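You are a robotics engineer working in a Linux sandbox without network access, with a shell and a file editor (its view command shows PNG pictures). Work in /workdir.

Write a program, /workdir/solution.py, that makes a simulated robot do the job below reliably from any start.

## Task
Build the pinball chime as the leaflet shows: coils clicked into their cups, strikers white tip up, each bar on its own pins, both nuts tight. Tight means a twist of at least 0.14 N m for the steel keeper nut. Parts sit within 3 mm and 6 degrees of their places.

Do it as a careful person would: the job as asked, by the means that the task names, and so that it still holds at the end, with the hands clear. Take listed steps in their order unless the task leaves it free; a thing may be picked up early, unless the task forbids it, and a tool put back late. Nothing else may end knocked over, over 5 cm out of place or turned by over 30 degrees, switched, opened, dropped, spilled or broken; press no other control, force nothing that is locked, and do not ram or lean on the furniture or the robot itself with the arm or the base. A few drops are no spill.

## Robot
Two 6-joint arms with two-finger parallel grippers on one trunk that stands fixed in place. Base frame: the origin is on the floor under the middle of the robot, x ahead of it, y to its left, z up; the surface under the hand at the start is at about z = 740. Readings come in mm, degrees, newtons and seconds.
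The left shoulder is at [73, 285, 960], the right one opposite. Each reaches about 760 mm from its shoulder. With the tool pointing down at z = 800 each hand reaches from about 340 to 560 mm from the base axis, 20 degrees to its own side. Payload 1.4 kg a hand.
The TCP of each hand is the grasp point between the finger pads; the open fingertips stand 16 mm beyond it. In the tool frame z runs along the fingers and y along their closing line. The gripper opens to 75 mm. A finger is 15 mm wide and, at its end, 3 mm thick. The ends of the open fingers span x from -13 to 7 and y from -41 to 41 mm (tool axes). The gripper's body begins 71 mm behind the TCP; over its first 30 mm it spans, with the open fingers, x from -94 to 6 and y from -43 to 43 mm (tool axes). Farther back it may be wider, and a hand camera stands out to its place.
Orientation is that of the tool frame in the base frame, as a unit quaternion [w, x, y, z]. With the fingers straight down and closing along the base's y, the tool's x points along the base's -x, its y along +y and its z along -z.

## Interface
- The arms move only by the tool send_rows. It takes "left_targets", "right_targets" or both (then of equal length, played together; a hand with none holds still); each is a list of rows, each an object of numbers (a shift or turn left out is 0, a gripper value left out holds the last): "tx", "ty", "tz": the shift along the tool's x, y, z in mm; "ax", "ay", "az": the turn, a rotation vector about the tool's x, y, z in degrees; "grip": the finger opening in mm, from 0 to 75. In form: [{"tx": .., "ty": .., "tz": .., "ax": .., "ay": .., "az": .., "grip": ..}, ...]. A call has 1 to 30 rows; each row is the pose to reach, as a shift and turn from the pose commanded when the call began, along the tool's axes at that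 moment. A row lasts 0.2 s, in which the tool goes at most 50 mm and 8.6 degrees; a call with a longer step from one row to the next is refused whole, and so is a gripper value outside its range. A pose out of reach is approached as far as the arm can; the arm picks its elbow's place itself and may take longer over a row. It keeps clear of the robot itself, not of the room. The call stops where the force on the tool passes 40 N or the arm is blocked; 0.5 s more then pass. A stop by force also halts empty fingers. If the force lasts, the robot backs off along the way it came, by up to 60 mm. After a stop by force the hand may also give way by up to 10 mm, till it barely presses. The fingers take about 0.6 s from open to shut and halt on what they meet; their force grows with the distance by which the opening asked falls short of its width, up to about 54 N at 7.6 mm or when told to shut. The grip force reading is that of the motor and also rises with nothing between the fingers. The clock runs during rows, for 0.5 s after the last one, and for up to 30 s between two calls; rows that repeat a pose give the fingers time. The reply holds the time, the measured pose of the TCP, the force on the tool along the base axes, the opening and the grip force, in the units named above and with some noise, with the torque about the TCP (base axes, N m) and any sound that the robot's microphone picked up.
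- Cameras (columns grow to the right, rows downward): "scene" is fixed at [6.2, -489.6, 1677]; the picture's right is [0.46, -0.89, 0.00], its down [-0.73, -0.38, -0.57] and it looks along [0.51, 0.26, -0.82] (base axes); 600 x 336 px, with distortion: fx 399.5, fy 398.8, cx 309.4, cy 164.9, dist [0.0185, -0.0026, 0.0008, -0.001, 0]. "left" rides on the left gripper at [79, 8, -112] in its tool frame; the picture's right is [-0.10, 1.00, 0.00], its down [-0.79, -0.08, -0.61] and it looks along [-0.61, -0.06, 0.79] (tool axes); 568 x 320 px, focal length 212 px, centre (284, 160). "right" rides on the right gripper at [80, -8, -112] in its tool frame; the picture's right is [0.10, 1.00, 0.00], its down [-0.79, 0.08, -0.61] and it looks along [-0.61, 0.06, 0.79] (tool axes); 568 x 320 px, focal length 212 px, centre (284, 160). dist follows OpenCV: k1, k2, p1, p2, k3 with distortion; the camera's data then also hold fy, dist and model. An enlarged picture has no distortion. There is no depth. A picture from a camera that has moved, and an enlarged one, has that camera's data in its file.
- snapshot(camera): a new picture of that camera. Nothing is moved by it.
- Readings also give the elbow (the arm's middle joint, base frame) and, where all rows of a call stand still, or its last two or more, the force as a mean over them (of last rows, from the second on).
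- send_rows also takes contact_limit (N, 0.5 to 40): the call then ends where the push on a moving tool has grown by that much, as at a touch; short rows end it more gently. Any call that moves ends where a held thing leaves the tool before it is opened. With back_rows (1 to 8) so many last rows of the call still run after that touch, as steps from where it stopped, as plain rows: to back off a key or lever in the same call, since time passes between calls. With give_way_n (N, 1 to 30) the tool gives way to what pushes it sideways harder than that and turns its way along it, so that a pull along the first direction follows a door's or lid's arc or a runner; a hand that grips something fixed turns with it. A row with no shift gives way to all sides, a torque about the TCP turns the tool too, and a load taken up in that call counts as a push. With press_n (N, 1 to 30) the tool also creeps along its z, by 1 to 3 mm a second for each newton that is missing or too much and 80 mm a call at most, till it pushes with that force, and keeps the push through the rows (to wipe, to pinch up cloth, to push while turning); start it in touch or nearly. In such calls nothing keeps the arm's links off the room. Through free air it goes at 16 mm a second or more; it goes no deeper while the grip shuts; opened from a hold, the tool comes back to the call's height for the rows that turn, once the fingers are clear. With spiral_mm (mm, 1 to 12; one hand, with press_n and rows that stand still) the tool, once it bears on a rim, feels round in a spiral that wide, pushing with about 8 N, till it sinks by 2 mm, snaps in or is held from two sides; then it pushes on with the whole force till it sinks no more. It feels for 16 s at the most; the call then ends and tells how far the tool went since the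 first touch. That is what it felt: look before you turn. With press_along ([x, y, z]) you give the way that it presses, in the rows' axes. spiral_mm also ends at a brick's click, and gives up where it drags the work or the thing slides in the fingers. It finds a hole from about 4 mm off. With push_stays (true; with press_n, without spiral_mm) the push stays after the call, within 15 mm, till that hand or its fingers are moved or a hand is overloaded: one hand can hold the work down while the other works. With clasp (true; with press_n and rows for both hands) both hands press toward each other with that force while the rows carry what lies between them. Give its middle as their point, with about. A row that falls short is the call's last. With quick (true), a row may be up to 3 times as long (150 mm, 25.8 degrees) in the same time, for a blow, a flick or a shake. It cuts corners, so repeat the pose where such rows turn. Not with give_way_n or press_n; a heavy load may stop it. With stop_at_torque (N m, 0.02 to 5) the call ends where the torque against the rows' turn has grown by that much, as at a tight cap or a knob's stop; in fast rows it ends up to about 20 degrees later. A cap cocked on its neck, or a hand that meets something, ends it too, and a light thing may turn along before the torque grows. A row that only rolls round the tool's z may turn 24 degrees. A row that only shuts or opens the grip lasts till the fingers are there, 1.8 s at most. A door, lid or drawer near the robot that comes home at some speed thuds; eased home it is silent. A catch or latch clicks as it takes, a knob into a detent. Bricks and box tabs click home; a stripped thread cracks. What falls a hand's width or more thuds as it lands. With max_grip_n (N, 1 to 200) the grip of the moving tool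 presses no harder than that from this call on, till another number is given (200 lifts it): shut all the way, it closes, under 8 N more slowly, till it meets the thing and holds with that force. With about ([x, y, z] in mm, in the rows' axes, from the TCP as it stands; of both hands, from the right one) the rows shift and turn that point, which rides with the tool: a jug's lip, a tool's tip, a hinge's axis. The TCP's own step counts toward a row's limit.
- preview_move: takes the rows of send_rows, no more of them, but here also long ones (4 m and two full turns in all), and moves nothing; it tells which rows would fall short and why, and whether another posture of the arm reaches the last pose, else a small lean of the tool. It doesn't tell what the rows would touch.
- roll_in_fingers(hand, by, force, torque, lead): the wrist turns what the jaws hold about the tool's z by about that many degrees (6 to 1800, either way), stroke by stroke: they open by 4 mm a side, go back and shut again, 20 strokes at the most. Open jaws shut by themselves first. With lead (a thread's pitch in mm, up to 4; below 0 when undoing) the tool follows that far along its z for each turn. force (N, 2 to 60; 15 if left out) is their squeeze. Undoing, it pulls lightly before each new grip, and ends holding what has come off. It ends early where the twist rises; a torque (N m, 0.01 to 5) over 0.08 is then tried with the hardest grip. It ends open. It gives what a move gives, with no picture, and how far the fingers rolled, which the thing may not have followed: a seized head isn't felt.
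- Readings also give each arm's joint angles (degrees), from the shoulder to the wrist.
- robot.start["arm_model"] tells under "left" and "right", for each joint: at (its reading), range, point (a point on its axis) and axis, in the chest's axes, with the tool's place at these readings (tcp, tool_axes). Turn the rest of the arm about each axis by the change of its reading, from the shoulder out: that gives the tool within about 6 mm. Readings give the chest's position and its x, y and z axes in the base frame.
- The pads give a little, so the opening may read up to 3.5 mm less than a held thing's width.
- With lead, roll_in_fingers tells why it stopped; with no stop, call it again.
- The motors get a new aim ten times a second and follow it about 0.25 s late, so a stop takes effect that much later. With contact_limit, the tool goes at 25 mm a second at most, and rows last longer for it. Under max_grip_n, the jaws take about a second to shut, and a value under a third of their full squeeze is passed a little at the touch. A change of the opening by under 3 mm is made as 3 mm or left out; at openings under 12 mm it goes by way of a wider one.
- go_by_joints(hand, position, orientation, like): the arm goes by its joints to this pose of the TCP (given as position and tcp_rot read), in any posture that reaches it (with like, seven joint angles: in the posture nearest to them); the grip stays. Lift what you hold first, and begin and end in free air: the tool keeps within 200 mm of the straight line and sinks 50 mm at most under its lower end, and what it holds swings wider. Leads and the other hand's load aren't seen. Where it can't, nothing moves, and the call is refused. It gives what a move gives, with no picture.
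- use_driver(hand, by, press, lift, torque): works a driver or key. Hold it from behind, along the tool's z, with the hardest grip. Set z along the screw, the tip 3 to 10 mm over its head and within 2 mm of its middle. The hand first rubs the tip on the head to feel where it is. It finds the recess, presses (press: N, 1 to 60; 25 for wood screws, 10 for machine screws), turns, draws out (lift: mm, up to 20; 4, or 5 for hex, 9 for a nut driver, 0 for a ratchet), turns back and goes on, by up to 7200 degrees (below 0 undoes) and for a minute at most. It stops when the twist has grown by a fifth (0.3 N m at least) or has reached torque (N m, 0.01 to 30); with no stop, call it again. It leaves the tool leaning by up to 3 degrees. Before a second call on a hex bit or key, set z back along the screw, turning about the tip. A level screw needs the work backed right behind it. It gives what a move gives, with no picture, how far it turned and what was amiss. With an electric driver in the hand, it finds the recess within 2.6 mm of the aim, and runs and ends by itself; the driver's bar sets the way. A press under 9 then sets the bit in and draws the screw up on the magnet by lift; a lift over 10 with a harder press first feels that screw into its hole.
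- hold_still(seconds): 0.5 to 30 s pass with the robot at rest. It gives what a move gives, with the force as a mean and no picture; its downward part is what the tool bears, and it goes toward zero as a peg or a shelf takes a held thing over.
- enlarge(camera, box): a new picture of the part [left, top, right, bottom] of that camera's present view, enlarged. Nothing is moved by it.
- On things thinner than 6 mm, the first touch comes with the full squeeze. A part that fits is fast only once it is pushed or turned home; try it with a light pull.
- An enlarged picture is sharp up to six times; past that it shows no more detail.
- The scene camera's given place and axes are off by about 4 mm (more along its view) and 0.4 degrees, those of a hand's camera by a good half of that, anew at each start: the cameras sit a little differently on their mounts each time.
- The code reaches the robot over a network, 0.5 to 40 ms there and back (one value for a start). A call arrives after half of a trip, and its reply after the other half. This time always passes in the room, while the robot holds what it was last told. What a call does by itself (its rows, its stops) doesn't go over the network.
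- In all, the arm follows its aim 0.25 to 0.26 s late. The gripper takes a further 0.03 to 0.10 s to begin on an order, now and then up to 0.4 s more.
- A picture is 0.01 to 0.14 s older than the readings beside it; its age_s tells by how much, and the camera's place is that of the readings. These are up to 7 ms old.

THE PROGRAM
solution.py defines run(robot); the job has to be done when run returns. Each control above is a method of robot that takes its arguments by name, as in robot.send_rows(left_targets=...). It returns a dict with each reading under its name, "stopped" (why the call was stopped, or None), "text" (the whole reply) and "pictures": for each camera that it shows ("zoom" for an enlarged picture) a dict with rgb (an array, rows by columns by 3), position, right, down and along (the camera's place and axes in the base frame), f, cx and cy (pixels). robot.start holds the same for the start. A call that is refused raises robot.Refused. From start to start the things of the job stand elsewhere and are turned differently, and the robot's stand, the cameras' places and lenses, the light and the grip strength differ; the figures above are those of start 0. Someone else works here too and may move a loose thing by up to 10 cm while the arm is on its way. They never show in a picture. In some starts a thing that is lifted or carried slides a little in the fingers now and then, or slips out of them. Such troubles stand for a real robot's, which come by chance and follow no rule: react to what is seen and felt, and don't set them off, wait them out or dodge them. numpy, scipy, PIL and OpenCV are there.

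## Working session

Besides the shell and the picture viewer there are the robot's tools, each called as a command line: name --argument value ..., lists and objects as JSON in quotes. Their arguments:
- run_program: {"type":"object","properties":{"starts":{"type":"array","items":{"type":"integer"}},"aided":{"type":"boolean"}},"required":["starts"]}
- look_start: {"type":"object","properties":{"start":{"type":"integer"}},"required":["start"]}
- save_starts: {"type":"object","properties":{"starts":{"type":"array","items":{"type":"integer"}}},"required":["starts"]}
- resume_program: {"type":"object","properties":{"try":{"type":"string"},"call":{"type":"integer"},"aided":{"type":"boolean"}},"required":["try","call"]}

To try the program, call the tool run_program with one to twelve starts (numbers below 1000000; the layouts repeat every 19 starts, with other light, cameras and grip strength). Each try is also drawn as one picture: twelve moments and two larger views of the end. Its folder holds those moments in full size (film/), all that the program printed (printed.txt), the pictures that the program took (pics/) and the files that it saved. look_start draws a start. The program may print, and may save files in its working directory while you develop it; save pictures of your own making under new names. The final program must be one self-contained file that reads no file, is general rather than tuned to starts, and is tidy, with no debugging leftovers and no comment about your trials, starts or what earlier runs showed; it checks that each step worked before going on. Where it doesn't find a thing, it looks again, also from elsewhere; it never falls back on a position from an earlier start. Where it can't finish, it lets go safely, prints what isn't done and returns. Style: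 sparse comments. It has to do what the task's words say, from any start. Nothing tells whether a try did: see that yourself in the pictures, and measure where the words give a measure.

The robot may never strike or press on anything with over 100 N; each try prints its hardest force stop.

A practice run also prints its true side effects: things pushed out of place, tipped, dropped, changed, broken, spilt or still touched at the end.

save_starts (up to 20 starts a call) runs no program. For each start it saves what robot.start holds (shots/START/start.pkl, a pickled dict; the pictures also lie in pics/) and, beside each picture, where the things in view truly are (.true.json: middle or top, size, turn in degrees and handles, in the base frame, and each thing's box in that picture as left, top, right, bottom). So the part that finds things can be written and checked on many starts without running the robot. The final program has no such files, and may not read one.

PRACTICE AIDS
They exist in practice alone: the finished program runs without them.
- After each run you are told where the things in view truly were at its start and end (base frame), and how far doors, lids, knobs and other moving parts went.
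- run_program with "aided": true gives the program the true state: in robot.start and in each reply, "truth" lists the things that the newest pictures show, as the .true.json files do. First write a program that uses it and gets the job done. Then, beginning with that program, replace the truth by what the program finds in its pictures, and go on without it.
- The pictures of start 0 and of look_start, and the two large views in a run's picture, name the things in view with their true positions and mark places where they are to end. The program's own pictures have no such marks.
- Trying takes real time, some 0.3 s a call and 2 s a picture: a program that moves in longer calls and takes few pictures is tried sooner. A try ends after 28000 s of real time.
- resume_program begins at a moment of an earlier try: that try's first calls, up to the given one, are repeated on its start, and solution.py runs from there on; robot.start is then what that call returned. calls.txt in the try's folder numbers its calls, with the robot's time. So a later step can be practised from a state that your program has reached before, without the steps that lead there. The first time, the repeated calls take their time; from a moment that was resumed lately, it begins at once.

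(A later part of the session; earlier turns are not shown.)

```bash
cd /workdir; grep -v "sees \|load nut True 0.[89]\|max_grip_n': 12\| wait" runs/022*/log.txt | sed 's/  */ /g; s/ at \[.*//' | cut -c1-150
```

```text
 moved [-0.6 0.2 -2.4] None
 moved [0. 0. 0.] None
#1114 PLAN nut ('left', array([ 478.34, -129.73, 760.83]), 'tilt', 32, array([-6.36, 0. , 19.68])) 3.4 s
 moved [ 0. 0. -0.1] [-0.18 0.1 -0.54]
 moved [ 0. 0.1 -0.2] [ 0.05 0.02 -0.59]
 moved [ 0. 0. -0.1] [ 0.04 -0.07 -0.52]
 #1139 t=965.5 send_rows l 4r [0. 0. 0. 0. 0. 0. 0.] {'max_grip_n': 25} p=[476.3, -133.1, 784.2] F=[0.8, 0.8, 0.7] M=[0.04, 0.02, -0.03] w=18.9 gf=21.
 moved [ 0. -0.1 0.1] [-0.13 0.33 -0.36]
 #1148 OFFSET [-2.54 0.5 24.1 -0.16 0.12 -0.22] F [-0.3 0.7 0.5 0.02 0.01 0. ]
 #1151 OFFSET [-0.29 0.36 21.53 0.37 -0.08 -0.11] F [ 0.2 0.1 0.5 0.01 -0.02 -0.03]
 #1154 OFFSET [-0.39 -1.87 15.55 -0.39 -0.09 -0.1 ] F [-0.8 2. -0.1 0. -0.02 0. ]
 #1157 OFFSET [ 1. 1.35 10.53 0.12 -0.32 0.28] F [ 0.6 -0.1 0.2 0.01 0.02 -0.01]
 moved [0.2 0.4 0.3] [-0.2 0.38 -0.27]
 moved [0. 0. 0.] [-0.18 0.33 -0.34]
 #1164 OFFSET [ 0.99 0.43 10.57 0.07 -0.32 0.29] F [-0.9 0.8 -0.6 0.03 -0.03 0.02]
 #1167 OFFSET [ 0.36 0.76 12.89 0.09 -0.46 0.19] F [-1.2 1. -1.2 0.01 0.03 -0.03]
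 #1170 OFFSET [ 1.43 0.2 9.85 0.1 -0.61 0.2 ] F [ 0.5 -0.1 0. 0.02 0.03 -0.01]
 moved [ 0.2 0.4 -0.6] [ 0.06 0.15 -0.49]
 #1175 OFFSET [-0.58 0.01 4.41 0.21 -0.17 0.34] F [ 0.7 -0.1 1. -0.05 0.04 0. ]
 #1178 OFFSET [-0.56 -0.02 4.42 0.19 -0.44 0.34] F [ 1.1 -1.1 2.3 -0.02 0.14 0.02]
CHECKPOINT 1180 set t 997.5 real 48 {'hold_still': 5, 'snapshot': 4, 'send_rows': 25, 'enlarge': 9}
(48, 32.849468995414554, -87.15053100458545)
stroke 0 [-1.4 1.5 0.2 -0.03 0.01 -0.01] [-3.7 1.4 0.9 0.05 -0.12 -0.01] 19.1 11.0
 open [-1.7 1.3 -0.1 -0.01 0.01 -0.01]
stroke 1 [-0.8 1.7 -0.3 -0.04 -0.08 -0.04] [-0.1 0.5 0.1 0.09 -0.11 0.02] 19.1 14.2
 open [ 1.4 0.3 1.2 0.04 0.02 -0.01]
 nut [99.92 0.05 4.41] [ 0.22 -1.41 -1.43]
stroke 2 [-1.7 1.4 0. -0.03 0. 0. ] [-2.3 1. 0.4 0.09 -0.06 0.02] 18.8 14.2
 open [-2.8 0.7 -0.6 0.04 0.02 0.06]
stroke 3 [-1.2 1. -0.3 -0.08 -0.09 -0.01] [-3.4 1.5 0.1 0.06 -0.12 0.01] 18.8 14.7
 open [-2.2 0.9 0.3 0.06 0. 0. ]
 moved [ 0. 0. -0.1] [-0.09 0.51 0.03]
 moved [-0.1 0. 0. ] [-0.19 0.5 0.01]
 moved [ 0. 0. -0.1] [-0.09 0.49 0.01]
 nut [99.89 -0.13 3.4 ] [-1.52 -0.51 -2.4 ]
stroke 4 [-0.9 1.7 0.8 -0.03 -0.05 0.01] [-3.1 1. 0.1 0.02 -0.04 0.01] 19.1 7.5
 open [-1.1 0.5 0.2 -0.01 -0.01 0.02]
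stroke 5 [-0.8 0.8 -0.6 -0.01 0.02 0. ] [-2.1 0.9 0.9 0.03 -0.07 0.05] 19.1 13.6
 open [-1.7 1.4 -0.3 0.05 -0.06 0.04]
 nut [99.95 0.16 3.21] [ 1.25 -0.2 -0.74]
stroke 6 [-1.2 1.5 -0.6 0.05 -0.01 0.02] [-2.3 0. -0.2 0.04 -0.02 0.02] 19.1 15.9
 open [-1.1 1. 1.2 0.04 -0.03 -0.03]
stroke 7 [-0.9 1.9 0. 0.02 -0.02 0.01] [-2.9 -0.3 -0.5 0.02 -0.03 0. ] 19.1 12.1
 open [ 0.6 -0.2 0.2 0.07 -0.01 0.05]
 nut [100.06 -0.32 3.09] [-0.42 0.38 -0.06]
stroke 8 [-1.4 1.5 -0.1 -0.02 0.01 0.01] [-2.8 0.2 -0.6 0.07 -0.01 0.06] 19.1 12.1
 open [ 1.6 -0.3 -0.6 0. 0.02 0.02]
stroke 9 [-1.4 1. -0.5 -0.08 0. 0.03] [-2.8 1.8 -0.2 0.02 -0.07 0. ] 19.1 15.8
 open [-2.1 0.7 0.5 0. 0. -0.01]
 nut [99.99 -0.04 2.12] [-0.21 -0.56 -0.59]
stroke 10 [-0.3 0.6 -0.2 0.01 0.02 -0.04] [-2.2 -0.7 -0.4 -0.01 -0.08 0.05] 18.8 15.2
 open [ 0.9 -0.8 -0.1 0.02 -0.02 0.02]
stroke 11 [-0.1 1.4 0.1 0.05 0. 0.01] [-1.2 0.4 0.8 -0.02 -0.08 0.02] 19.2 7.8
 open [ 1.1 -0.3 0.5 0.06 -0.05 0.01]
 nut [100.04 -0.06 2. ] [-0.04 0.33 -1.02]
stroke 12 [ 1. -0.3 -0.2 0. 0.05 -0.01] [-2.6 0.5 1. 0. -0.01 0.07] 19.1 15.6
 open [-2.4 0. 0.1 -0.03 -0.03 0.04]
stroke 13 [-1. 1.1 1.1 0.08 0.04 -0.01] [-0.5 0.5 0.5 0.07 0. 0.04] 18.8 16.0
 open [1.3 0. 1. 0.06 0.02 0.02]
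 nut [100.04 -0.17 1.23] [-0.44 0.39 -1.72]
stroke 14 [ 1.3 -0.7 0.4 0.04 0.07 0.02] [-0.6 -0.1 0. 0.1 0.05 0. ] 19.1 16.1
 open [-1.5 0.7 0.3 0.08 -0.01 0.04]
stroke 15 [ 1.7 -1.6 0.6 -0.07 0.02 -0.02] [-2.5 1.3 0.1 0.08 -0.02 0.05] 18.8 15.4
 open [ 3.8 -1.2 0. 0.08 0.01 0.05]
 moved [ 0. 0.2 -0.4] [-0.06 0.33 -0.41]
 nut [100.06 0.41 1. ] [0.38 0.4 0.21]
CHECKPOINT 1314 mid t 1242.1 real 263 {'hold_still': 6, 'snapshot': 4, 'send_rows': 218, 'enlarge': 18}
stroke 16 [ 1.3 -0.5 0.4 0.01 0.06 -0.01] [-2.4 1.3 -0.1 0.04 -0.14 0.01] 19.1 16.2
 open [-2. -0.7 -0.2 0.04 -0.02 0. ]
stroke 17 [-1. 0.8 -0.7 -0.02 0. 0.03] [-3.2 1. -0.3 0.07 -0.14 0.03] 19.1 15.8
 open [-1.9 0.6 -0.1 0.04 -0.04 0.01]
 nut [99.96 0.55 -0.12] [ 0.47 0.27 -1.31]
stroke 18 [ 0.5 -0.5 -0.1 -0.04 0.04 -0.01] [-3.3 1. -0.5 -0.01 0.03 0.05] 19.1 12.5
 open [-0.5 -1. 0.6 0.05 0.01 0.08]
stroke 19 [-0.6 1.4 0.3 -0.04 -0.02 -0.02] [-2.3 0.5 -0.2 0.03 -0.13 0.08] 19.1 8.1
 open [-1.7 -0.2 -0.6 0. -0.08 0.05]
 moved [0. 0. 0.1] [ 0.14 0.46 -0.17]
 nut [99.95 0.75 -0.11] [ 0.51 -0.6 0.24]
stroke 20 [-2. 1.9 -0.5 -0.04 -0.07 -0.02] [-2. 0.7 -1.1 0. 0.05 0. ] 19.1 9.4
 open [-1.8 0.7 -0.7 0.06 -0.04 0.07]
stroke 21 [-1.3 1.3 0.5 -0.01 0.04 0. ] [-0.9 0.6 1.8 0.1 -0.08 0.07] 19.3 12.3
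 open [-2.6 0.3 -0.1 0.02 0. 0.04]
 nut [99.94 0.72 -0.08] [ 0.03 0.31 -1.31]
stroke 22 [-2.2 1.9 0.4 -0.04 -0.04 0.01] [-2. 0.3 -0.6 0.03 -0.14 0.09] 19.2 9.4
 open [-2.3 0.4 0.5 0.05 -0.02 0.06]
stroke 23 [ 0.1 -0.2 0.7 -0.13 -0.08 0.01] [ 0.1 -0.3 0.7 -0.01 0.09 -0.01] 19.3 10.3
 open [-0.7 0.3 -0.6 0.02 0. 0.02]
 moved [ 0.2 0.2 -0.8] [ 0.08 -0.03 -0.65]
 nut [99.95 0.59 -0.03] [ 0.11 -0.24 -0.84]
stroke 24 [ 1.7 -2. 0.8 0.05 0.09 0. ] [-6.2 1.6 -0.6 -0.02 0.04 0.05] 19.3 10.5
 open [-0.2 -0.2 0.2 -0.06 0. -0.01]
stroke 25 [2. 1.1 1.4 0. 0.12 0.01] [-2.1 0.2 -0.2 0.05 -0.04 0.05] 19.3 9.6
 open [-8. 2.3 0. 0.02 -0.02 0.02]
 nut [99.87 1.16 -0.11] [ 0.38 -0.4 1.35]
```

```bash
cd /workdir && ls && wc -l src/*.py && cat src/a_geo.py src/b_vis.py
```

```text
__pycache__
ba0.py
cal1.py
cal2.py
cal3.py
cal4.py
dev.py
e1.py
e10.py
e2.py
e3.py
e4.py
e5.py
e6.py
e7.py
e8.py
e9.py
f1.py
f2.py
f3.py
hook.py
id1.py
id2.py
k2.py
kin.py
lay.py
lg.sh
mk.sh
mont.py
mos.py
p1.py
pics
runs
s1.py
s2.py
shots
solution.py
src
start0
t1.py
tmp
view.py
   95 src/a_geo.py
  316 src/b_vis.py
  135 src/c_parts.py
  279 src/d_arm.py
   93 src/e_things.py
  171 src/f_bench.py
  216 src/g_job.py
 1305 total
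"""Builds the pinball chime: coils, strikers, bars, keeper strip, nuts.

Every pick and every placement is servoed with a hand camera: edge models of the parts are
fitted to its pictures, so the held part and its seat are measured in the same view.
"""
import cv2
import numpy as np
from scipy.spatial import ConvexHull
from scipy.spatial.transform import Rotation

UP = np.array([0.0, 0.0, 1.0])


# ---------------------------------------------------------------- poses

def rot(v):
    return cv2.Rodrigues(np.radians(np.asarray(v, float)))[0]


def rotvec(R):
    return Rotation.from_matrix(R[:3, :3]).as_rotvec(degrees=True)


def pose(p=(0, 0, 0), R=None):
    T = np.eye(4)
    T[:3, 3] = p
    if R is not None:
        T[:3, :3] = R
    return T


def flat(x, y, z, yaw=0.0):
    return pose((x, y, z), rot((0, 0, yaw)))


def inv(T):
    return pose(-T[:3, :3].T @ T[:3, 3], T[:3, :3].T)


def apply(T, P):
    return np.asarray(P, float) @ T[:3, :3].T + T[:3, 3]


def nudge(T, d):
    """T shifted and turned along its own axes."""
    return T @ pose(d[:3], rot(d[3:]))


def gap(A, B):
    """The nudge that takes A to B."""
    D = inv(A) @ B
    return np.r_[D[:3, 3], rotvec(D)]


def unit(v):
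    v = np.asarray(v, float)
    return v / np.maximum(np.linalg.norm(v, axis=-1, keepdims=True), 1e-9)


def norm(v):
    return float(np.linalg.norm(v))


def wrap(a, period=360.0):
    return (a + period / 2) % period - period / 2


def yaw_of(T):
    return float(np.degrees(np.arctan2(T[1, 0], T[0, 0])))


def lean_of(T):
    return float(np.degrees(np.arccos(np.clip(T[2, 2], -1, 1))))


def bearing(v):
    return float(np.degrees(np.arctan2(v[1], v[0])))


def downward(heading, tilt):
    """Tool axes: the fingers point down, leaning by tilt toward heading, and close level."""
    return rot((0, 0, heading)) @ rot((0, -tilt, 0)) @ np.diag([-1.0, 1.0, -1.0])


def heading_of(T):
    return bearing(T[:3, 1]) - 90


def tilt_of(T):
    return float(np.degrees(np.arctan2(-T[2, 0], -T[2, 2])))


def raised(T, dz):
    return pose((0, 0, dz)) @ T


# ---------------------------------------------------------------- edge models

# How a surface differs from what lies beside it: brightness, red over green, yellow over blue.
LIGHT, DARK, RED, YELLOW, ANY = (1, 0, 0), (-1, 0, 0), (0, 1, 0), (0, 0, 1), (0, 0, 0)
CHANNELS = np.array([[1 / 3, 1 / 3, 1 / 3], [1, -1, 0], [0.5, 0.5, -1]], np.float32)
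FAR, BOTH, NEAR = 1, 0, -1


class Shape:
    """Edge samples and occluding solids of an upright thing, in its own axes."""

    def __init__(self):
        self.marks = np.zeros((0, 14))
        self.walls = np.zeros((0, 9))
        self.rods = np.zeros((0, 5))
        self.boxes = np.zeros((0, 6))

    def mark(self, points, tangent, outward, tone, side=BOTH, weight=1.0):
        n = len(points)
        rows = [np.broadcast_to(np.asarray(v, float), (n, 3)) for v in (points, tangent, outward, tone)]
        self.marks = np.vstack([self.marks, np.c_[np.hstack(rows), np.full(n, side), np.full(n, weight)]])

    def circle(self, x, y, z, r, tone, side=BOTH, hole=False, weight=1.0, n=None):
        n = n or int(np.clip(round(r) * 4, 16, 40))
        a = (np.arange(n) + 0.5) * 2 * np.pi / n
        out = np.c_[np.cos(a), np.sin(a), 0 * a]
        self.mark(out * r + (x, y, z), np.cross(UP, out), -out if hole else out, tone, side, weight)

    def line(self, a, b, outward, tone, side=BOTH, step=5.0, weight=1.0):
        a, b = np.array(a, float), np.array(b, float)
        n = max(2, round(norm(b - a) / step))
        self.mark(a + ((np.arange(n) + 0.5) / n)[:, None] * (b - a), unit(b - a), outward, tone, side, weight)

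    def outline(self, x, y, z, w, l, corner, tone, side=BOTH, step=5.0, weight=1.0):
        c = np.array([x, y, z], float)
        for s in (-1, 1):
            ends = min(step, (w - 2 * corner) / 5), min(step, (l - 2 * corner) / 5)
            self.line(c + (corner - w / 2, s * l / 2, 0), c + (w / 2 - corner, s * l / 2, 0),
                      (0, s, 0), tone, side, ends[0], weight)
            self.line(c + (s * w / 2, corner - l / 2, 0), c + (s * w / 2, l / 2 - corner, 0),
                      (s, 0, 0), tone, side, ends[1], weight)

    def wall(self, x, y, z0, z1, r, tone, n=5, weight=1.0):
        zs = z0 + (np.arange(n) + 0.5) / n * (z1 - z0)
        self.walls = np.vstack([self.walls] + [(x, y, z, r, s, *tone, weight) for z in zs for s in (-1, 1)])

    def rod(self, x, y, z0, z1, r):
        self.rods = np.vstack([self.rods, (x, y, z0, z1, r)])

    def box(self, x, y, z0, z1, w, l):
        self.boxes = np.vstack([self.boxes, (x - w / 2, y - l / 2, z0, x + w / 2, y + l / 2, z1)])

    def add(self, other, at, weight=1.0):
        """Includes another shape, shifted by at."""
        x, y, z = at
        marks, walls = other.marks.copy(), other.walls.copy()
        marks[:, :3] += at
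        walls[:, :3] += at
        marks[:, -1] *= weight
        walls[:, -1] *= weight
        if weight:
            self.marks, self.walls = np.vstack([self.marks, marks]), np.vstack([self.walls, walls])
        self.rods = np.vstack([self.rods, other.rods + (x, y, z, z, 0)])
        self.boxes = np.vstack([self.boxes, other.boxes + (x, y, z, x, y, z)])
        return self

    def cloud(self):
        """Points on the solids' tops and sides."""
        points = []
        for x, y, z0, z1, r in self.rods:
            a = np.linspace(0, 2 * np.pi, int(r) + 4, endpoint=False)
            points += [np.c_[x + k * np.cos(a), y + k * np.sin(a), 0 * a + z]
                       for k, z in [(r, z) for z in np.arange(z1, z0, -6.0)] + [(r / 2, z1)]]
        for x0, y0, _, x1, y1, z in self.boxes:
            grid = np.meshgrid(*(np.linspace(a, b, int((b - a) / 8) + 2) for a, b in ((x0, x1), (y0, y1))), z)
            points.append(np.reshape(grid, (3, -1)).T)
        return np.vstack(points)

    def corners(self):
        points = np.vstack([self.marks[:, :3], self.walls[:, :3]])
        low, high = points.min(0), points.max(0)
        return np.array([(x, y, z) for x in (low[0], high[0]) for y in (low[1], high[1]) for z in (0, high[2])])

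    def edges(self, eye):
        """Points, tangents, outward ways, tones, weights, and which of them face the eye."""
        m, w = self.marks, self.walls
        facing = np.sum(unit(m[:, :3] - eye) * m[:, 6:9], 1)
        shown = (m[:, 12] == BOTH) | (facing * m[:, 12] > 0.03)
        to_eye = eye[:2] - w[:, :2]
        a = np.arctan2(to_eye[:, 1], to_eye[:, 0])
        a = a + w[:, 4] * np.arccos(np.minimum(w[:, 3] / np.maximum(np.hypot(*to_eye.T), 1e-6), 1))
        out = np.c_[np.cos(a), np.sin(a), 0 * a]
        return (np.vstack([m[:, :3], w[:, :3] + out * w[:, 3:4]]),
                np.vstack([m[:, 3:6], np.tile(UP, (len(w), 1))]), np.vstack([m[:, 6:9], out]),
                np.vstack([m[:, 9:12], w[:, 5:8]]), np.r_[m[:, 13], w[:, 8]],
                np.r_[shown, np.hypot(*to_eye.T) > 2 * w[:, 3]])

    def hides(self, P, eye, grow=-0.2):
        """Which points a solid hides from the eye."""
        D = eye - P
        D = np.where(np.abs(D) < 1e-6, 1e-6, D)[:, None]
        P = P[:, None]
        r = self.rods
        o = P[..., :2] - r[:, :2]
        a, b = np.sum(D[..., :2] ** 2, -1), np.sum(o * D[..., :2], -1)
        root = b * b - a * (np.sum(o * o, -1) - (r[:, 4] + grow) ** 2)
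        half = np.sqrt(np.maximum(root, 0))
        t0, t1 = (r[:, 2] - grow - P[..., 2]) / D[..., 2], (r[:, 3] + grow - P[..., 2]) / D[..., 2]
        first = np.maximum(np.maximum((-b - half) / a, np.minimum(t0, t1)), 0)
        last = np.minimum(np.minimum((-b + half) / a, np.maximum(t0, t1)), 1)
        hidden = ((root > 0) & (first < last)).any(1)
        t0, t1 = (self.boxes[:, :3] - grow - P) / D, (self.boxes[:, 3:] + grow - P) / D
        first, last = np.minimum(t0, t1).max(-1), np.maximum(t0, t1).min(-1)
        return hidden | (np.maximum(first, 0) < np.minimum(last, 1)).any(1)


# ---------------------------------------------------------------- pictures

class Picture:
    def __init__(self, data):
        self.rgb = np.asarray(data["rgb"])
        self.f, self.c = float(data["f"]), np.array([data["cx"], data["cy"]], float) - 0.5
        self.size = np.array(self.rgb.shape[1::-1])
        self.tones = cv2.GaussianBlur(self.rgb.astype(np.float32) @ CHANNELS.T, (0, 0), 0.8)
        U, _, V = np.linalg.svd(np.array([data["right"], data["down"], data["along"]], float).T)
        self.pose = pose(data["position"], U @ V)

    def project(self, X):
        return self.f * X[..., :2] / np.maximum(X[..., 2:], 1e-3) + self.c

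    def holds(self, X, margin):
        uv = self.project(X)
        return (X[..., 2] > 10) & (uv >= margin).all(-1) & (uv <= self.size - 1 - margin).all(-1)

    def sample(self, uv):
        uv = uv.astype(np.float32)
        return cv2.remap(self.tones, uv[..., 0], uv[..., 1], cv2.INTER_LINEAR, borderMode=cv2.BORDER_REPLICATE)


class View:
    """Pictures from one camera place, and what is known to stand in the way."""

    def __init__(self, pictures, veil=()):
        self.pictures = sorted(pictures, key=lambda p: p.f)
        self.veil = list(veil)
        self.solids = []

    def veiled(self, X):
        u = X[:, :2] / np.maximum(X[:, 2:], 1e-3)
        hidden = np.zeros(len(X), bool)
        for hull in self.veil:
            e = np.roll(hull, -1, 0) - hull
            d = u[:, None] - hull
            hidden |= (e[:, 0] * d[..., 1] - e[:, 1] * d[..., 0] >= 0).all(1)
        return hidden

    def blocked(self, X):
        hidden = self.veiled(X)
        for shape, T in self.solids:
            back = inv(T)
            hidden |= shape.hides(apply(back, X), back[:3, 3], 1.0)
        return hidden

    def source(self, X, margin=4):
        """For each point the sharpest picture that shows it, or -1."""
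        which = np.full(X.shape[:-1], -1)
        for k, picture in enumerate(self.pictures):
            which[picture.holds(X, margin)] = k
        return which

    def tones(self, X):
        which = self.source(X, 0)
        out = np.zeros(X.shape, np.float32)
        for k, picture in enumerate(self.pictures):
            if (which == k).any():
                out[which == k] = picture.sample(picture.project(X))[which == k]
        return out, which

    def visible(self, shape, T):
        """The edge samples of a shape at T (camera axes) that can be seen."""
        eye = inv(T)[:3, 3]
        P, tangent, out, tone, weight, shown = shape.edges(eye)
        X = apply(T, P)
        u = X[:, :2] / np.maximum(X[:, 2:], 1e-3)
        along, across = ((v @ T[:3, :3].T) for v in (tangent, out))
        along, across = (v[:, :2] - u * v[:, 2:] for v in (along, across))
        normal = unit(along[:, ::-1] * (1, -1))
        normal *= np.where(np.sum(normal * across, 1) < 0, -1, 1)[:, None]
        shown = shown & (self.source(X) >= 0) & (np.hypot(*along.T) > 0.15)
        k = np.flatnonzero(shown)
        k = k[~(shape.hides(P[k] + 0.4 * out[k], eye) | self.blocked(X[k]))]
        return k, P[k], X[k], normal[k], tone[k], weight[k]

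    def find_edges(self, X, normal, tone, reach):
        """Offsets (mm) and strengths of the likeliest steps across each expected edge."""
        offset, strength = np.zeros((len(X), 4)), np.zeros((len(X), 4))
        which, grain = self.source(X), np.ones(len(X))
        for k, picture in enumerate(self.pictures):
            i = np.flatnonzero(which == k)
            if not len(i):
                continue
            grain[i] = X[i, 2] / picture.f
            half = int(np.clip(reach / np.median(grain[i]), 3, 50)) + 2
            s = np.arange(-half, half + 1)
            uv = picture.project(X[i])[:, None] + s[:, None] * normal[i, None]
            side = 1.5 * normal[i, None, ::-1] * (1, -1)
            line = (picture.sample(uv) + picture.sample(uv + side) + picture.sample(uv - side)) / 3
            step = (line[:, :-2] - line[:, 2:]) / (line[:, 1:-1, :1] + 25)
            r = np.where(tone[i].any(1)[:, None], np.sum(step * tone[i, None], -1),
                         np.sqrt(np.sum(step ** 2 * (1, 0.5, 0.3), -1)))
            a, b, c = r[:, :-2], r[:, 1:-1], r[:, 2:]
            peak = np.where((b > a) & (b >= c) & (b > 0), b, 0)
            peak = peak * (peak > 0.3 * cv2.dilate(peak, np.ones((1, 9), np.uint8)))
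            place = s[2:-2] + 0.5 * (a - c) / np.minimum(a - 2 * b + c, -1e-6)
            best = np.argsort(-peak * np.exp(-(s[2:-2] / half) ** 2), 1)[:, :4]
            peak = np.take_along_axis(peak, best, 1)
            offset[i] = np.where(peak > 0, np.take_along_axis(place, best, 1), 0) * grain[i, None]
            strength[i] = peak ** 3 / (peak ** 3 + 0.055 ** 3)
        return offset, strength, grain


class Fit:
    """A shape's pose in camera axes, refined on the edges of a view.

    sigma is the trust in the start pose along the shape's axes (mm, degrees), about pivot.
    """

    def __init__(self, view, shape, T, sigma, reach, pivot=(0, 0, 0)):
        self.T, self.score, self.count, self.info = T, 0.0, 0, np.zeros((6, 6))
        shift = pose(pivot)
        start, prior = T @ shift, np.diag(1 / np.asarray(sigma, float) ** 2)
        T, width = start, reach / 2
        for _ in range(14):
            _, P, X, normal, tone, weight = view.visible(shape, T @ inv(shift))
            if len(P) < 6:
                return
            offset, strength, grain = view.find_edges(X, normal, tone, 2.5 * width)
            sharp = 0.1 + 0.7 * grain
            way = np.c_[normal, -np.sum(normal * X[:, :2], 1) / X[:, 2]] @ T[:3, :3]
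            J = np.c_[way, np.radians(np.cross(P - pivot, way))]
            away, d = gap(start, T), np.zeros(6)
            spread = np.maximum(width, sharp)[:, None]
            for _ in range(4):
                like = strength * np.exp(-0.5 * ((offset - (J @ d)[:, None]) / spread) ** 2)
                total = like.sum(1)
                aim = (like * offset).sum(1) / np.maximum(total, 1e-9)
                w = weight * total / (total + 0.25) / np.maximum(0.4 * width, sharp) ** 2 / 4
                info = J.T @ (J * w[:, None])
                d = np.linalg.solve(info + prior, J.T @ (w * aim) - prior @ away)
            T = nudge(T, d)
            if width < 0.2 and np.abs(J @ d).mean() < 0.02:
                break
            width *= 0.6
        self.points, self.near = P, (strength * np.exp(
            -0.5 * ((offset - (J @ d)[:, None]) / (1.3 * sharp[:, None])) ** 2)).max(1)
        self.T, self.info, self.count = T @ inv(shift), info, len(P)
        self.score = float(self.near @ weight / weight.sum())
        self.spread = np.sqrt(np.diag(np.linalg.inv(info + prior)))


def seek(view, camera, shape, centre, reach, yaws, cell=2.0, count=4):
    """Likely poses of an upright shape within reach of centre, by edge matching on level planes."""
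    eye = camera[:3, 3] - centre
    marks = shape.marks[shape.marks[:, 13] > 0]
    pad = int(np.hypot(marks[:, 0], marks[:, 1]).max() / cell) + 2
    n = int(reach / cell)
    grid = np.arange(-n - pad, n + pad + 1) * cell
    gx, gy = np.meshgrid(grid + centre[0], grid + centre[1])
    slopes, maps = {}, {}

    def response(z, tone, sector):
        if z not in slopes:
            X = apply(inv(camera), np.dstack([gx, gy, np.full(gx.shape, centre[2] + z)]))
            tones, which = view.tones(X)
            seen = np.where(view.veiled(X.reshape(-1, 3)).reshape(gx.shape), 0, which + 1).astype(np.uint8)
            box = np.ones((3, 3), np.uint8)
            whole = (seen > 0) & (cv2.dilate(seen, box) == cv2.erode(seen, box))
            scale = whole[..., None] / (cv2.blur(tones[..., 0], (3, 3))[..., None] + 25) / 4
            slopes[z] = [(cv2.Sobel(tones, -1, *d) * scale).astype(np.float32) for d in ((1, 0), (0, 1))], seen > 0
        if (z, tone, sector) not in maps:
            (sx, sy), seen = slopes[z]
            c, s = np.float32(np.cos(sector * np.pi / 8)), np.float32(np.sin(sector * np.pi / 8))
            across, along = -(c * sx + s * sy), c * sy - s * sx
            if any(tone):
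                r = across @ np.float32(tone) - 1.2 * np.abs(along @ np.float32(tone))
            else:
                w = np.float32((1, 0.5, 0.3))
                r = np.sqrt(across ** 2 @ w) - 1.2 * np.sqrt(along ** 2 @ w)
            r = cv2.dilate(np.clip(r * 120, 0, 12).astype(np.uint8), np.ones((3, 3), np.uint8))
            maps[z, tone, sector] = np.where(seen, r, 4).astype(np.uint16)
        return maps[z, tone, sector]

    best, turn = np.zeros((2 * n + 1,) * 2), np.zeros((2 * n + 1,) * 2)
    for yaw in yaws:
        R = rot((0, 0, yaw))
        local = R.T @ eye
        facing = np.sum(unit(marks[:, :3] - local) * marks[:, 6:9], 1)
        m = marks[((marks[:, 12] == BOTH) | (facing * marks[:, 12] > 0))
                  & ~shape.hides(marks[:, :3] + 0.4 * marks[:, 6:9], local)]
        share = np.cumsum(m[:, 13])
        m = m[np.searchsorted(share, np.linspace(0, share[-1], 140, endpoint=False))]
        total = np.zeros(best.shape, np.uint16)
        for p, out, tone in zip(m[:, :3] @ R.T, m[:, 6:9] @ R.T, m[:, 9:12]):
            i, j = np.round(p[:2] / cell).astype(int) + pad
            r = response(round(p[2] / cell) * cell, tuple(tone), round(bearing(out) / 22.5) % 16)
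            total += r[j:j + 2 * n + 1, i:i + 2 * n + 1]
        total = cv2.blur(total.astype(np.float32), (3, 3))
        turn, best = np.where(total > best, yaw, turn), np.maximum(total, best)
    found = []
    for _ in range(count):
        j, i = np.unravel_index(best.argmax(), best.shape)
        found.append(flat(centre[0] + (i - n) * cell, centre[1] + (j - n) * cell, centre[2], turn[j, i]))
        cv2.circle(best, (int(i), int(j)), int(3 + 4 / cell), 0, -1)
    return found
```

```bash
cd /workdir && cat src/c_parts.py src/d_arm.py
```

```text
# ---------------------------------------------------------------- the parts (mm; origins at their feet)

TABLE = 740.0
PLATE, RING, GROMMET, PIN_TOP, SHOULDER, STUD_TOP = 6.0, 12.6, 66.2, 80.0, 72.7, 87.5
BLOCK_TOP, RAILS = 21.0, 14.0
BACK_ROW, STUD_X, THREAD_PITCH = 40.0, 100.0, 0.8
# Per note: its place across the frame, the length of its bar and the span of the bar's holes.
NOTES = {"long": (-56.0, 170.0, 94.0), "medium": (0.0, 150.0, 83.0), "short": (56.0, 130.0, 72.0)}


def frame_shape(cups):
    s = Shape()
    s.box(0, 0, 0, PLATE, 230, 140)
    s.outline(0, 0, PLATE, 230, 140, 7, RED, FAR, 4)
    s.outline(0, 0, PLATE, 230, 140, 7, ANY, NEAR, 4)
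    for name, (x, _, span) in NOTES.items():
        if name in cups:
            s.circle(x, BACK_ROW - span / 2, RING, 19.48, LIGHT)
            s.circle(x, BACK_ROW - span / 2, RING, 16.26, LIGHT, hole=True)
        s.rod(x, BACK_ROW - span / 2, PLATE, RING - 0.5, 16 if name in cups else 19.4)
        s.outline(x + 18.05, -61.94, PLATE, 20.34, 8.28, 0.5, LIGHT)
        for y in (BACK_ROW - span, BACK_ROW):
            s.rod(x, y, PLATE, GROMMET - 2.8, 4.5)
            s.wall(x, y, 22, GROMMET - 3, 4.5, ANY, weight=0.5)
            s.rod(x, y, GROMMET - 2.84, GROMMET, 6.78)
            s.circle(x, y, GROMMET, 6.78, RED, FAR)
            s.circle(x, y, GROMMET - 2.84, 6.78, RED, NEAR)
            s.rod(x, y, GROMMET, PIN_TOP - 0.7, 2.5)
            s.wall(x, y, GROMMET, PIN_TOP - 1.5, 2.54, ANY, 6)
            s.circle(x, y, PIN_TOP - 0.94, 2.51, ANY, FAR)
    for x in (-STUD_X, STUD_X):
        s.rod(x, BACK_ROW, PLATE, SHOULDER, 6)
        s.wall(x, BACK_ROW, 22, SHOULDER, 6.0, ANY, 8)
        s.circle(x, BACK_ROW, SHOULDER, 6.0, ANY)
        s.rod(x, BACK_ROW, SHOULDER, STUD_TOP - 0.7, 2.4)
        s.wall(x, BACK_ROW, SHOULDER, STUD_TOP - 1.5, 2.42, ANY, 8)
        s.circle(x, BACK_ROW, STUD_TOP - 0.93, 2.5, ANY, FAR)
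    return s


def block_shape():
    s = Shape()
    s.box(0, 0, 0, BLOCK_TOP, 190, 200)
    s.outline(0, 0, BLOCK_TOP, 190, 200, 6, YELLOW, FAR, 4)
    s.outline(0, 0, BLOCK_TOP, 190, 200, 6, ANY, NEAR, 4)
    s.outline(0, 0, 1, 190, 200, 6, YELLOW, NEAR, 6)
    return s


def coil_shape():
    s = Shape()
    s.rod(0, 0, 0, 37, 15.45)
    s.rod(0, 0, 37, 39.8, 15.9)
    s.circle(0, 0, 39.7, 15.98, ANY, FAR)
    s.circle(0, 0, 39.7, 5.7, LIGHT, hole=True)
    s.circle(0, 0, 37.0, 15.98, LIGHT, NEAR)
    s.wall(0, 0, 6, 34, 15.53, YELLOW, 12)
    s.circle(0, 0, 35.0, 15.53, (0, 1, -0.5), NEAR)
    s.circle(0, 0, 5.0, 15.53, (0, -1, 0.5), NEAR)
    return s


def striker_shape():
    s = Shape()
    s.rod(0, 0, 0, 53, 5.4)
    s.wall(0, 0, 2, 47, 5.48, ANY, 24)
    s.wall(0, 0, 48.2, 52.3, 5.46, ANY, 5)
    s.circle(0, 0, 47.7, 5.46, ANY, NEAR)
    s.circle(0, 0, 55.8, 3.08, ANY)
    s.circle(0, 0, 0.7, 5.48, ANY, NEAR)
    return s


def nut_shape():
    s = Shape()
    s.rod(0, 0, 0, 4.1, 6.4)
    s.rod(0, 0, 4.4, 13.7, 9.2)
    s.circle(0, 0, 14, 9.17, ANY)
    s.circle(0, 0, 14, 2.7, ANY, hole=True, weight=1.5)
    s.wall(0, 0, 5, 12.5, 9.97, ANY, 6, 0.5)
    s.circle(0, 0, 4.2, 9.57, ANY, NEAR, weight=0.5)
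    s.wall(0, 0, 0.6, 3.6, 6.5, ANY, 4)
    s.circle(0, 0, 0, 6.5, ANY, NEAR)
    return s


def bar_shape(length, span):
    s = Shape()
    s.box(0, 0, 0, 4, 31.6, length - 2)
    s.outline(0, 0, 4, 32, length, 4, ANY, step=4)
    s.outline(0, 0, 0, 32, length, 4, ANY, NEAR, step=6, weight=0.5)
    s.marks[np.abs(s.marks[:, 7]) > 0.9, 13] *= 3
    for y in (-span / 2, span / 2):
        s.circle(0, y, 4, 2.98, LIGHT, hole=True, n=24)
    return s


def strip_shape():
    s = Shape()
    s.box(0, 0, 0, 5, 222, 19.6)
    s.outline(0, 0, 5, 224, 20, 4, RED, FAR, 4)
    s.outline(0, 0, 0, 224, 20, 4, RED, NEAR, 4)
    for x, r in ((-STUD_X, 2.95), (-56, 3.46), (0, 3.46), (56, 3.46), (STUD_X, 2.95)):
        s.circle(x, 0, 5, r, RED, hole=True, n=20)
    return s


def finger_shape(width):
    """The fingers' outlines as a hand camera sees them, in tool axes."""
    s = Shape()
    for k in (-1, 1):
        for a, b, out, step in (((7.7, 2.25, 8.5), (7.7, 5.55, -9.5), (0, k, 0), 1.5),
                                ((7.9, 7.07, -16.5), (7.9, 20.9, -49.5), (0, k, 0), 3),
                                ((7.7, 1.0, 11.5), (7.7, 1.6, 11.5), UP, 0.05),
                                ((-17.4, 0, 0.5), (-26.5, 0, -14.5), (0, -k, 0), 2),
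                                ((-26.5, 0, -14.5), (-39.5, 0, -34.5), (0, -k, 0), 3)):
            a, b = ((x, k * (width / 2 + u), z) for x, u, z in (a, b))
            s.line(a, b, out, DARK, step=step)
    return s


def hand_pieces(width):
    """Convex pieces of the fingers, then of the gripper's body and camera, in tool axes."""
    tip = [(8, 0, 12.5), (8, 2.5, 12.5), (5, 0, 16), (-7, 0, 16), (-7, 3, 16), (5, 3, 16)]
    knee = [(8, 0, -12), (8, 6.5, -12), (-26, 0, -12), (-26, 6.5, -12)]
    flare = [(8, 0, -45), (8, 20, -45), (-50, 0, -45), (-50, 20, -45)]
    root = [(8, 0, -71), (8, 26, -71), (8, 25, -56), (-94, 0, -71), (-94, 26, -71), (-94, 26, -60), (-94, 0, -60)]
    pieces = [np.array([(x, k * (width / 2 + u), z) for x, u, z in a + b], float)
              for k in (-1, 1) for a, b in ((tip, knee), (knee, flare), (flare, root))]
    for xs, ys, zs in (((-94, 6), (-43, 43), (-101, -63)), ((-90, -2), (-50, 50), (-200, -80)),
                       ((62, 100), (-24, 24), (-136, -98))):
        pieces.append(np.array([(x, y, z) for x in xs for y in ys for z in zs], float))
    return pieces


# ---------------------------------------------------------------- the arms

class Failed(Exception):
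    pass


class Chain:
    """Kinematics of one arm."""
    JOINTS = [0, 1, 3, 4, 5, 6]

    def __init__(self, model, chest):
        self.zero, self.range, points, axes = (np.array(model[k], float)[self.JOINTS]
                                               for k in ("at", "range", "point", "axis"))
        self.points, self.axes = points + chest, unit(axes)
        U, _, V = np.linalg.svd(np.array(model["tool_axes"], float).T)
        self.tool = pose(np.array(model["tcp"]) + chest, U @ V)
        self.base = self.points[0]

    def forward(self, q):
        """The tool's pose and its Jacobian (base axes, per degree)."""
        R, t, axes, points = np.eye(3), np.zeros(3), np.zeros((6, 3)), np.zeros((6, 3))
        for i in range(6):
            axes[i], points[i] = R @ self.axes[i], R @ self.points[i] + t
            R = R @ rot(self.axes[i] * (q[i] - self.zero[i]))
            t = points[i] - R @ self.points[i]
        T = pose(t, R) @ self.tool
        return T, np.vstack([np.radians(np.cross(axes, T[:3, 3] - points)).T, axes.T])

    def inverse(self, T):
        """Joint angles for a tool pose, or None; they are not held to the joints' ranges."""
        way = bearing(T[:3, 3] - self.base)
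        q = np.array([way * self.axes[0, 2], 40, 70, 50, 90, 0])
        start, J = self.forward(q)
        q[5] = wrap(heading_of(T) - heading_of(start)) * np.sign(J[5, 5])
        scale = np.array([1, 1, 1, 4, 4, 4.0])
        for _ in range(30):
            now, J = self.forward(q)
            e = np.r_[T[:3, 3] - now[:3, 3], np.degrees(cv2.Rodrigues(T[:3, :3] @ now[:3, :3].T)[0][:, 0])] * scale
            if np.abs(e).max() < 0.05:
                return q
            J = J * scale[:, None]
            d = np.linalg.solve(J.T @ J + 0.01 * np.eye(6), J.T @ e)
            q = q + d * min(1, 25 / np.abs(d).max())
            q[2] = max(q[2], 18)
        return None

    def room(self, q):
        """Degrees left to the nearest joint limit, or to a nearly straight elbow."""
        if q is None:
            return -99.0
        return float(min((q - self.range[:, 0]).min(), (self.range[:, 1] - q).min(), q[2] - 24))


class Arm:
    """One arm. Poses are true ones: the readings corrected by joint errors learnt from the camera."""
    STIFFNESS = np.array([80, 80, 80, 10.5, 10.5, 10.5])  # N m a radian

    def __init__(self, robot, side, state):
        self.robot, self.side, self.state = robot, side, state
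        self.chain = Chain(robot.start["arm_model"][side], np.array(robot.start["chest position"], float))
        self.lens = Picture(robot.start["pictures"][side])
        self.mount = inv(self.read) @ self.lens.pose
        self.tip = inv(self.mount)[:3, 3]
        self.errors = np.zeros(6)
        self.doubt = np.diag([1.0, 1.5, 1.5, 2.0, 2.0, 2.5, 6.0, 6.0, 1.0]) ** 2
        self.anchor, self.anchor_place, self.heard = None, None, ""
        self.load, self.held = None, None
        self.aim, self.lag = self.read, np.eye(4)

    def reading(self, name):
        return self.state[f"{self.side}_{name}"]

    @property
    def read(self):
        w, x, y, z = self.reading("tcp_rot")
        return pose(self.reading("position"), Rotation.from_quat([x, y, z, w]).as_matrix())

    @property
    def joints(self):
        return np.array(self.reading("joint angles"), float)[Chain.JOINTS]

    @property
    def width(self):
        return float(self.reading("grip_width"))

    @property
    def wrench(self):
        return np.r_[self.reading("wrist_force"), self.reading("torque")]

    @property
    def tool(self):
        q = self.joints
        return self.chain.forward(q + self.errors)[0] @ inv(self.chain.forward(q)[0]) @ self.read

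    @property
    def camera(self):
        return self.tool @ self.mount

    def room(self, T):
        q = self.chain.inverse(T)
        return -99.0 if q is None else min(self.chain.room(q - self.errors), q[2] - 22)

    def as_read(self, T):
        """What the readings will be with the tool at T."""
        q = self.chain.inverse(T)
        q = self.joints if q is None else q - self.errors
        return self.chain.forward(q)[0] @ inv(self.chain.forward(q + self.errors)[0]) @ T

    def take(self, reply):
        self.state.update({k: v for k, v in reply.items() if k != "pictures"})
        self.heard += " ".join(line for line in reply["text"].splitlines() if line.startswith("heard"))
        return reply

    def send(self, steps, grip=None, **options):
        rows = [dict(zip(("tx", "ty", "tz", "ax", "ay", "az"), map(float, d))) for d in steps]
        if grip is not None:
            for row in rows:
                row["grip"] = float(np.clip(grip, 0, 75))
        return self.take(self.robot.send_rows(**{self.side + "_targets": rows}, **options))

    def between(self, A, B, s):
        """Interpolates with the closing line level and the wrist turning the way its range allows."""
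        ways = [bearing(T[:3, 3] - self.chain.base) for T in (A, B)]
        a, b = (way + wrap(heading_of(T) - way) for T, way in zip((A, B), ways))
        Ra, Rb = rot((0, 0, -a)) @ A[:3, :3], rot((0, 0, -b)) @ B[:3, :3]
        return pose(A[:3, 3] + s * (B[:3, 3] - A[:3, 3]),
                    rot((0, 0, a + s * (b - a))) @ Ra @ rot(s * rotvec(Ra.T @ Rb))), abs(b - a)

    def line(self, start, goal, step, turn=7.0):
        d = gap(start, goal)
        swing = max(norm(d[3:]), np.hypot(self.between(start, goal, 0)[1], tilt_of(goal) - tilt_of(start)))
        n = int(np.ceil(max(norm(d[:3]) / step, swing / turn, 1e-3) * 1.1))
        speeds = [1] * n if step < 8 or n < 2 else [0.4, 0.8] + [1] * (n - 2) + [0.75, 0.45, 0.15]
        return [self.between(start, goal, s)[0] for s in np.cumsum(speeds) / sum(speeds)]

    def steer(self, path, grip=None, **options):
        """Leads the aim on through poses (as read); says whether it got to the end."""
        while path:
            far = [k for k, T in enumerate(path) if k == 30 or norm(gap(self.aim, T)[3:]) > 120]
            n = far[0] if far else len(path)
            if self.send([gap(self.aim, T) for T in path[:n]], grip, **options)["stopped"]:
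                self.aim = self.read
                return False
            self.aim, path = path[n - 1], path[n:]
        return True

    def move(self, goal, step=35.0, grip=None, **options):
        return self.steer(self.line(self.aim, self.as_read(goal) @ self.lag, step), grip, **options)

    def lift(self, by, step=4.0):
        return self.steer(self.line(self.aim, raised(self.aim, by), step))

    def ramp(self, low, high, wrist, grip, step):
        """Comes down with each joint turning its usual way, so that friction always leaves the same lag."""
        way = np.where(low >= high, 1, -1)
        way[[0, 4, 5]] = 1
        slack = way * np.array([0.4, 0.35, 0.35, wrist, wrist, wrist])
        path = [self.chain.forward(low + (high - low) * s - slack * max(0, 1.5 * s - 0.5))[0]
                for s in np.linspace(1, 0, 7)]
        done = self.steer(self.line(self.aim, path[0], step) + path + path[-1:], grip)
        self.lag = inv(self.read) @ self.aim
        return done

    def approach(self, goal, grip=None, step=16.0):
        low, high = (self.chain.inverse(raised(self.as_read(goal) @ self.lag, dz)) for dz in (0, 12))
        return self.move(goal, 8, grip) if low is None or high is None else self.ramp(low, high, 1.2, grip, step)

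    def trim(self, point, shift, grip=None):
        """Shifts a point of the hand with the wrist joints at rest, which is more exact."""
        q = self.chain.inverse(self.aim)
        if q is None:
            return self.steer([pose(shift) @ self.aim], grip)
        local = apply(inv(self.tool), point)
        place = lambda joints: apply(self.chain.forward(joints + self.errors)[0], local)
        J = np.array([place(q + 0.1 * e) - place(q) for e in np.eye(6)[:3]]).T / 0.1
        low, high = (q + np.r_[np.linalg.solve(J.T @ J + 0.05 * np.eye(3), J.T @ d), 0, 0, 0] for d in (shift, shift + 10 * UP))
        return self.ramp(low, high, 0, grip, 16)

    def pushing(self, point, forces, slant=0.0):
        """Aims at which a blocked point of the hand pushes down with these forces.

        The joints are so soft that an aim straight below the hand would push it far outward.
        """
        q, way = self.joints, slant * unit((point - self.chain.base) * (1, 1, 0)) - UP
        T, J = self.chain.forward(q)
        torques = np.r_[np.degrees(way), np.cross(point - self.tool[:3, 3], way)] @ J / 1000
        return [self.chain.forward(q + force * np.degrees(torques / self.STIFFNESS))[0] @ inv(T) @ self.aim
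                for force in forces]

    def jaws(self, width, force=None):
        options = {} if force is None else {"max_grip_n": force}
        return self.send([np.zeros(6)] * (2 if width > self.width else 4), width, **options)

    def wait(self, seconds=0.5):
        return self.take(self.robot.hold_still(seconds=seconds))

    def picture(self, box=None):
        """A picture, taken once the arm has stopped swaying."""
        for _ in range(3):
            picture = Picture(self.robot.snapshot(camera=self.side)["pictures"][self.side] if box is None else
                              self.robot.enlarge(camera=self.side, box=[int(v + 0.5) for v in box])["pictures"]["zoom"])
            if norm(apply(picture.pose, self.tip) - self.read[:3, 3]) < 0.5:
                break
            self.wait()
        return picture

    def look(self, *details, wide=False):
        """A view with one enlarged picture for each set of points (base frame)."""
        pictures, size = [], self.lens.size.astype(float)
        for points in details:
            X = apply(inv(self.camera), points)
            uv = np.clip(self.lens.project(X[X[:, 2] > 10]), 0, size)
            if not len(uv):
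                continue
            span = size * np.clip((np.ptp(uv, axis=0) + 12).dot(np.diag(1 / size)).max(), 1 / 5.5, 1)
            if span[0] > 0.85 * size[0]:
                wide = True
                continue
            corner = np.clip((uv.min(0) + uv.max(0) - span) / 2, 0, size - span)
            pictures.append(self.picture((*corner, *(corner + span))))
        if wide or not pictures:
            pictures.append(self.picture())
        return View(pictures, self.veil())

    def look_round(self):
        w, h = self.lens.size
        zooms = [self.picture((x * w, y * h, (x + 0.38) * w, (y + 0.38) * h)) for x in (0, 0.31, 0.62) for y in (0, 0.35)]
        return View(zooms + self.look().pictures, self.veil())

    def veil(self):
        """Outlines of the hand in its own camera's picture."""
        veil = []
        for piece in hand_pieces(self.width)[:-1]:
            X = apply(inv(self.mount), piece)
            u = X[:, :2] / np.maximum(X[:, 2:], 5)
            u = (u[:, None] + 0.007 * np.array([(1, 1), (1, -1), (-1, 1), (-1, -1)])).reshape(-1, 2)
            veil.append(u[ConvexHull(u).vertices])
        return veil

    def find_mount(self):
        """Measures where the camera sits, from its picture of the open fingers."""
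        shape = finger_shape(self.width)
        tips = [apply(self.tool, shape.marks[shape.marks[:, 1] * k > 0, :3]) for k in (-1, 1)]
        view = View(self.look(*tips, wide=True).pictures)
        fit = Fit(View(view.pictures[:1]), shape, inv(self.mount), (3, 3, 3, 0.01, 0.01, 0.01), 6)
        fit = Fit(view, shape, fit.T, (2, 2, 2, 0.01, 0.01, 0.01), 1.5)
        good = fit.score > 0.6 and norm(gap(inv(self.mount), fit.T)[:3]) < 12
        if good:
            self.mount = inv(fit.T)
        return good

    def learn(self, thing, fit):
        """Kalman step on the joint errors, from a sighting of a thing that stands level."""
        if self.anchor is not thing:
            self.anchor, self.anchor_place = thing, np.r_[thing.T[:2, 3], yaw_of(thing.T)]
            self.doubt[6:], self.doubt[:, 6:] = 0, 0
            self.doubt[6:, 6:] = np.diag([8.0, 8.0, 1.5]) ** 2
        self.doubt += np.diag([0.05] * 6 + [0.2, 0.2, 0.05]) ** 2
        q, read = self.joints, self.read

        def mismatch(x):
            tool = self.chain.forward(q + x[:6])[0] @ inv(self.chain.forward(q)[0]) @ read
            return gap(tool @ self.mount @ fit.T, flat(x[6], x[7], thing.level, x[8]))

        x = np.r_[self.errors, self.anchor_place]
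        r = mismatch(x)
        H = np.array([mismatch(x + 0.1 * e) - r for e in np.eye(9)]).T / 0.1
        noise = np.linalg.inv(fit.info + 1e-4 * np.eye(6)) + np.diag([1, 1, 1, 0.25, 0.25, 0.25]) ** 2
        if r @ np.linalg.solve(H @ self.doubt @ H.T + noise, r) > 25:
            self.doubt[6:, 6:] += np.diag([200.0, 200.0, 40.0]) ** 2
        S = H @ self.doubt @ H.T + noise
        if r @ np.linalg.solve(S, r) > 60:
            return
        K = self.doubt @ H.T @ np.linalg.inv(S)
        x -= K @ r
        self.doubt -= K @ H @ self.doubt
        self.errors, self.anchor_place = x[:6], x[6:]
```

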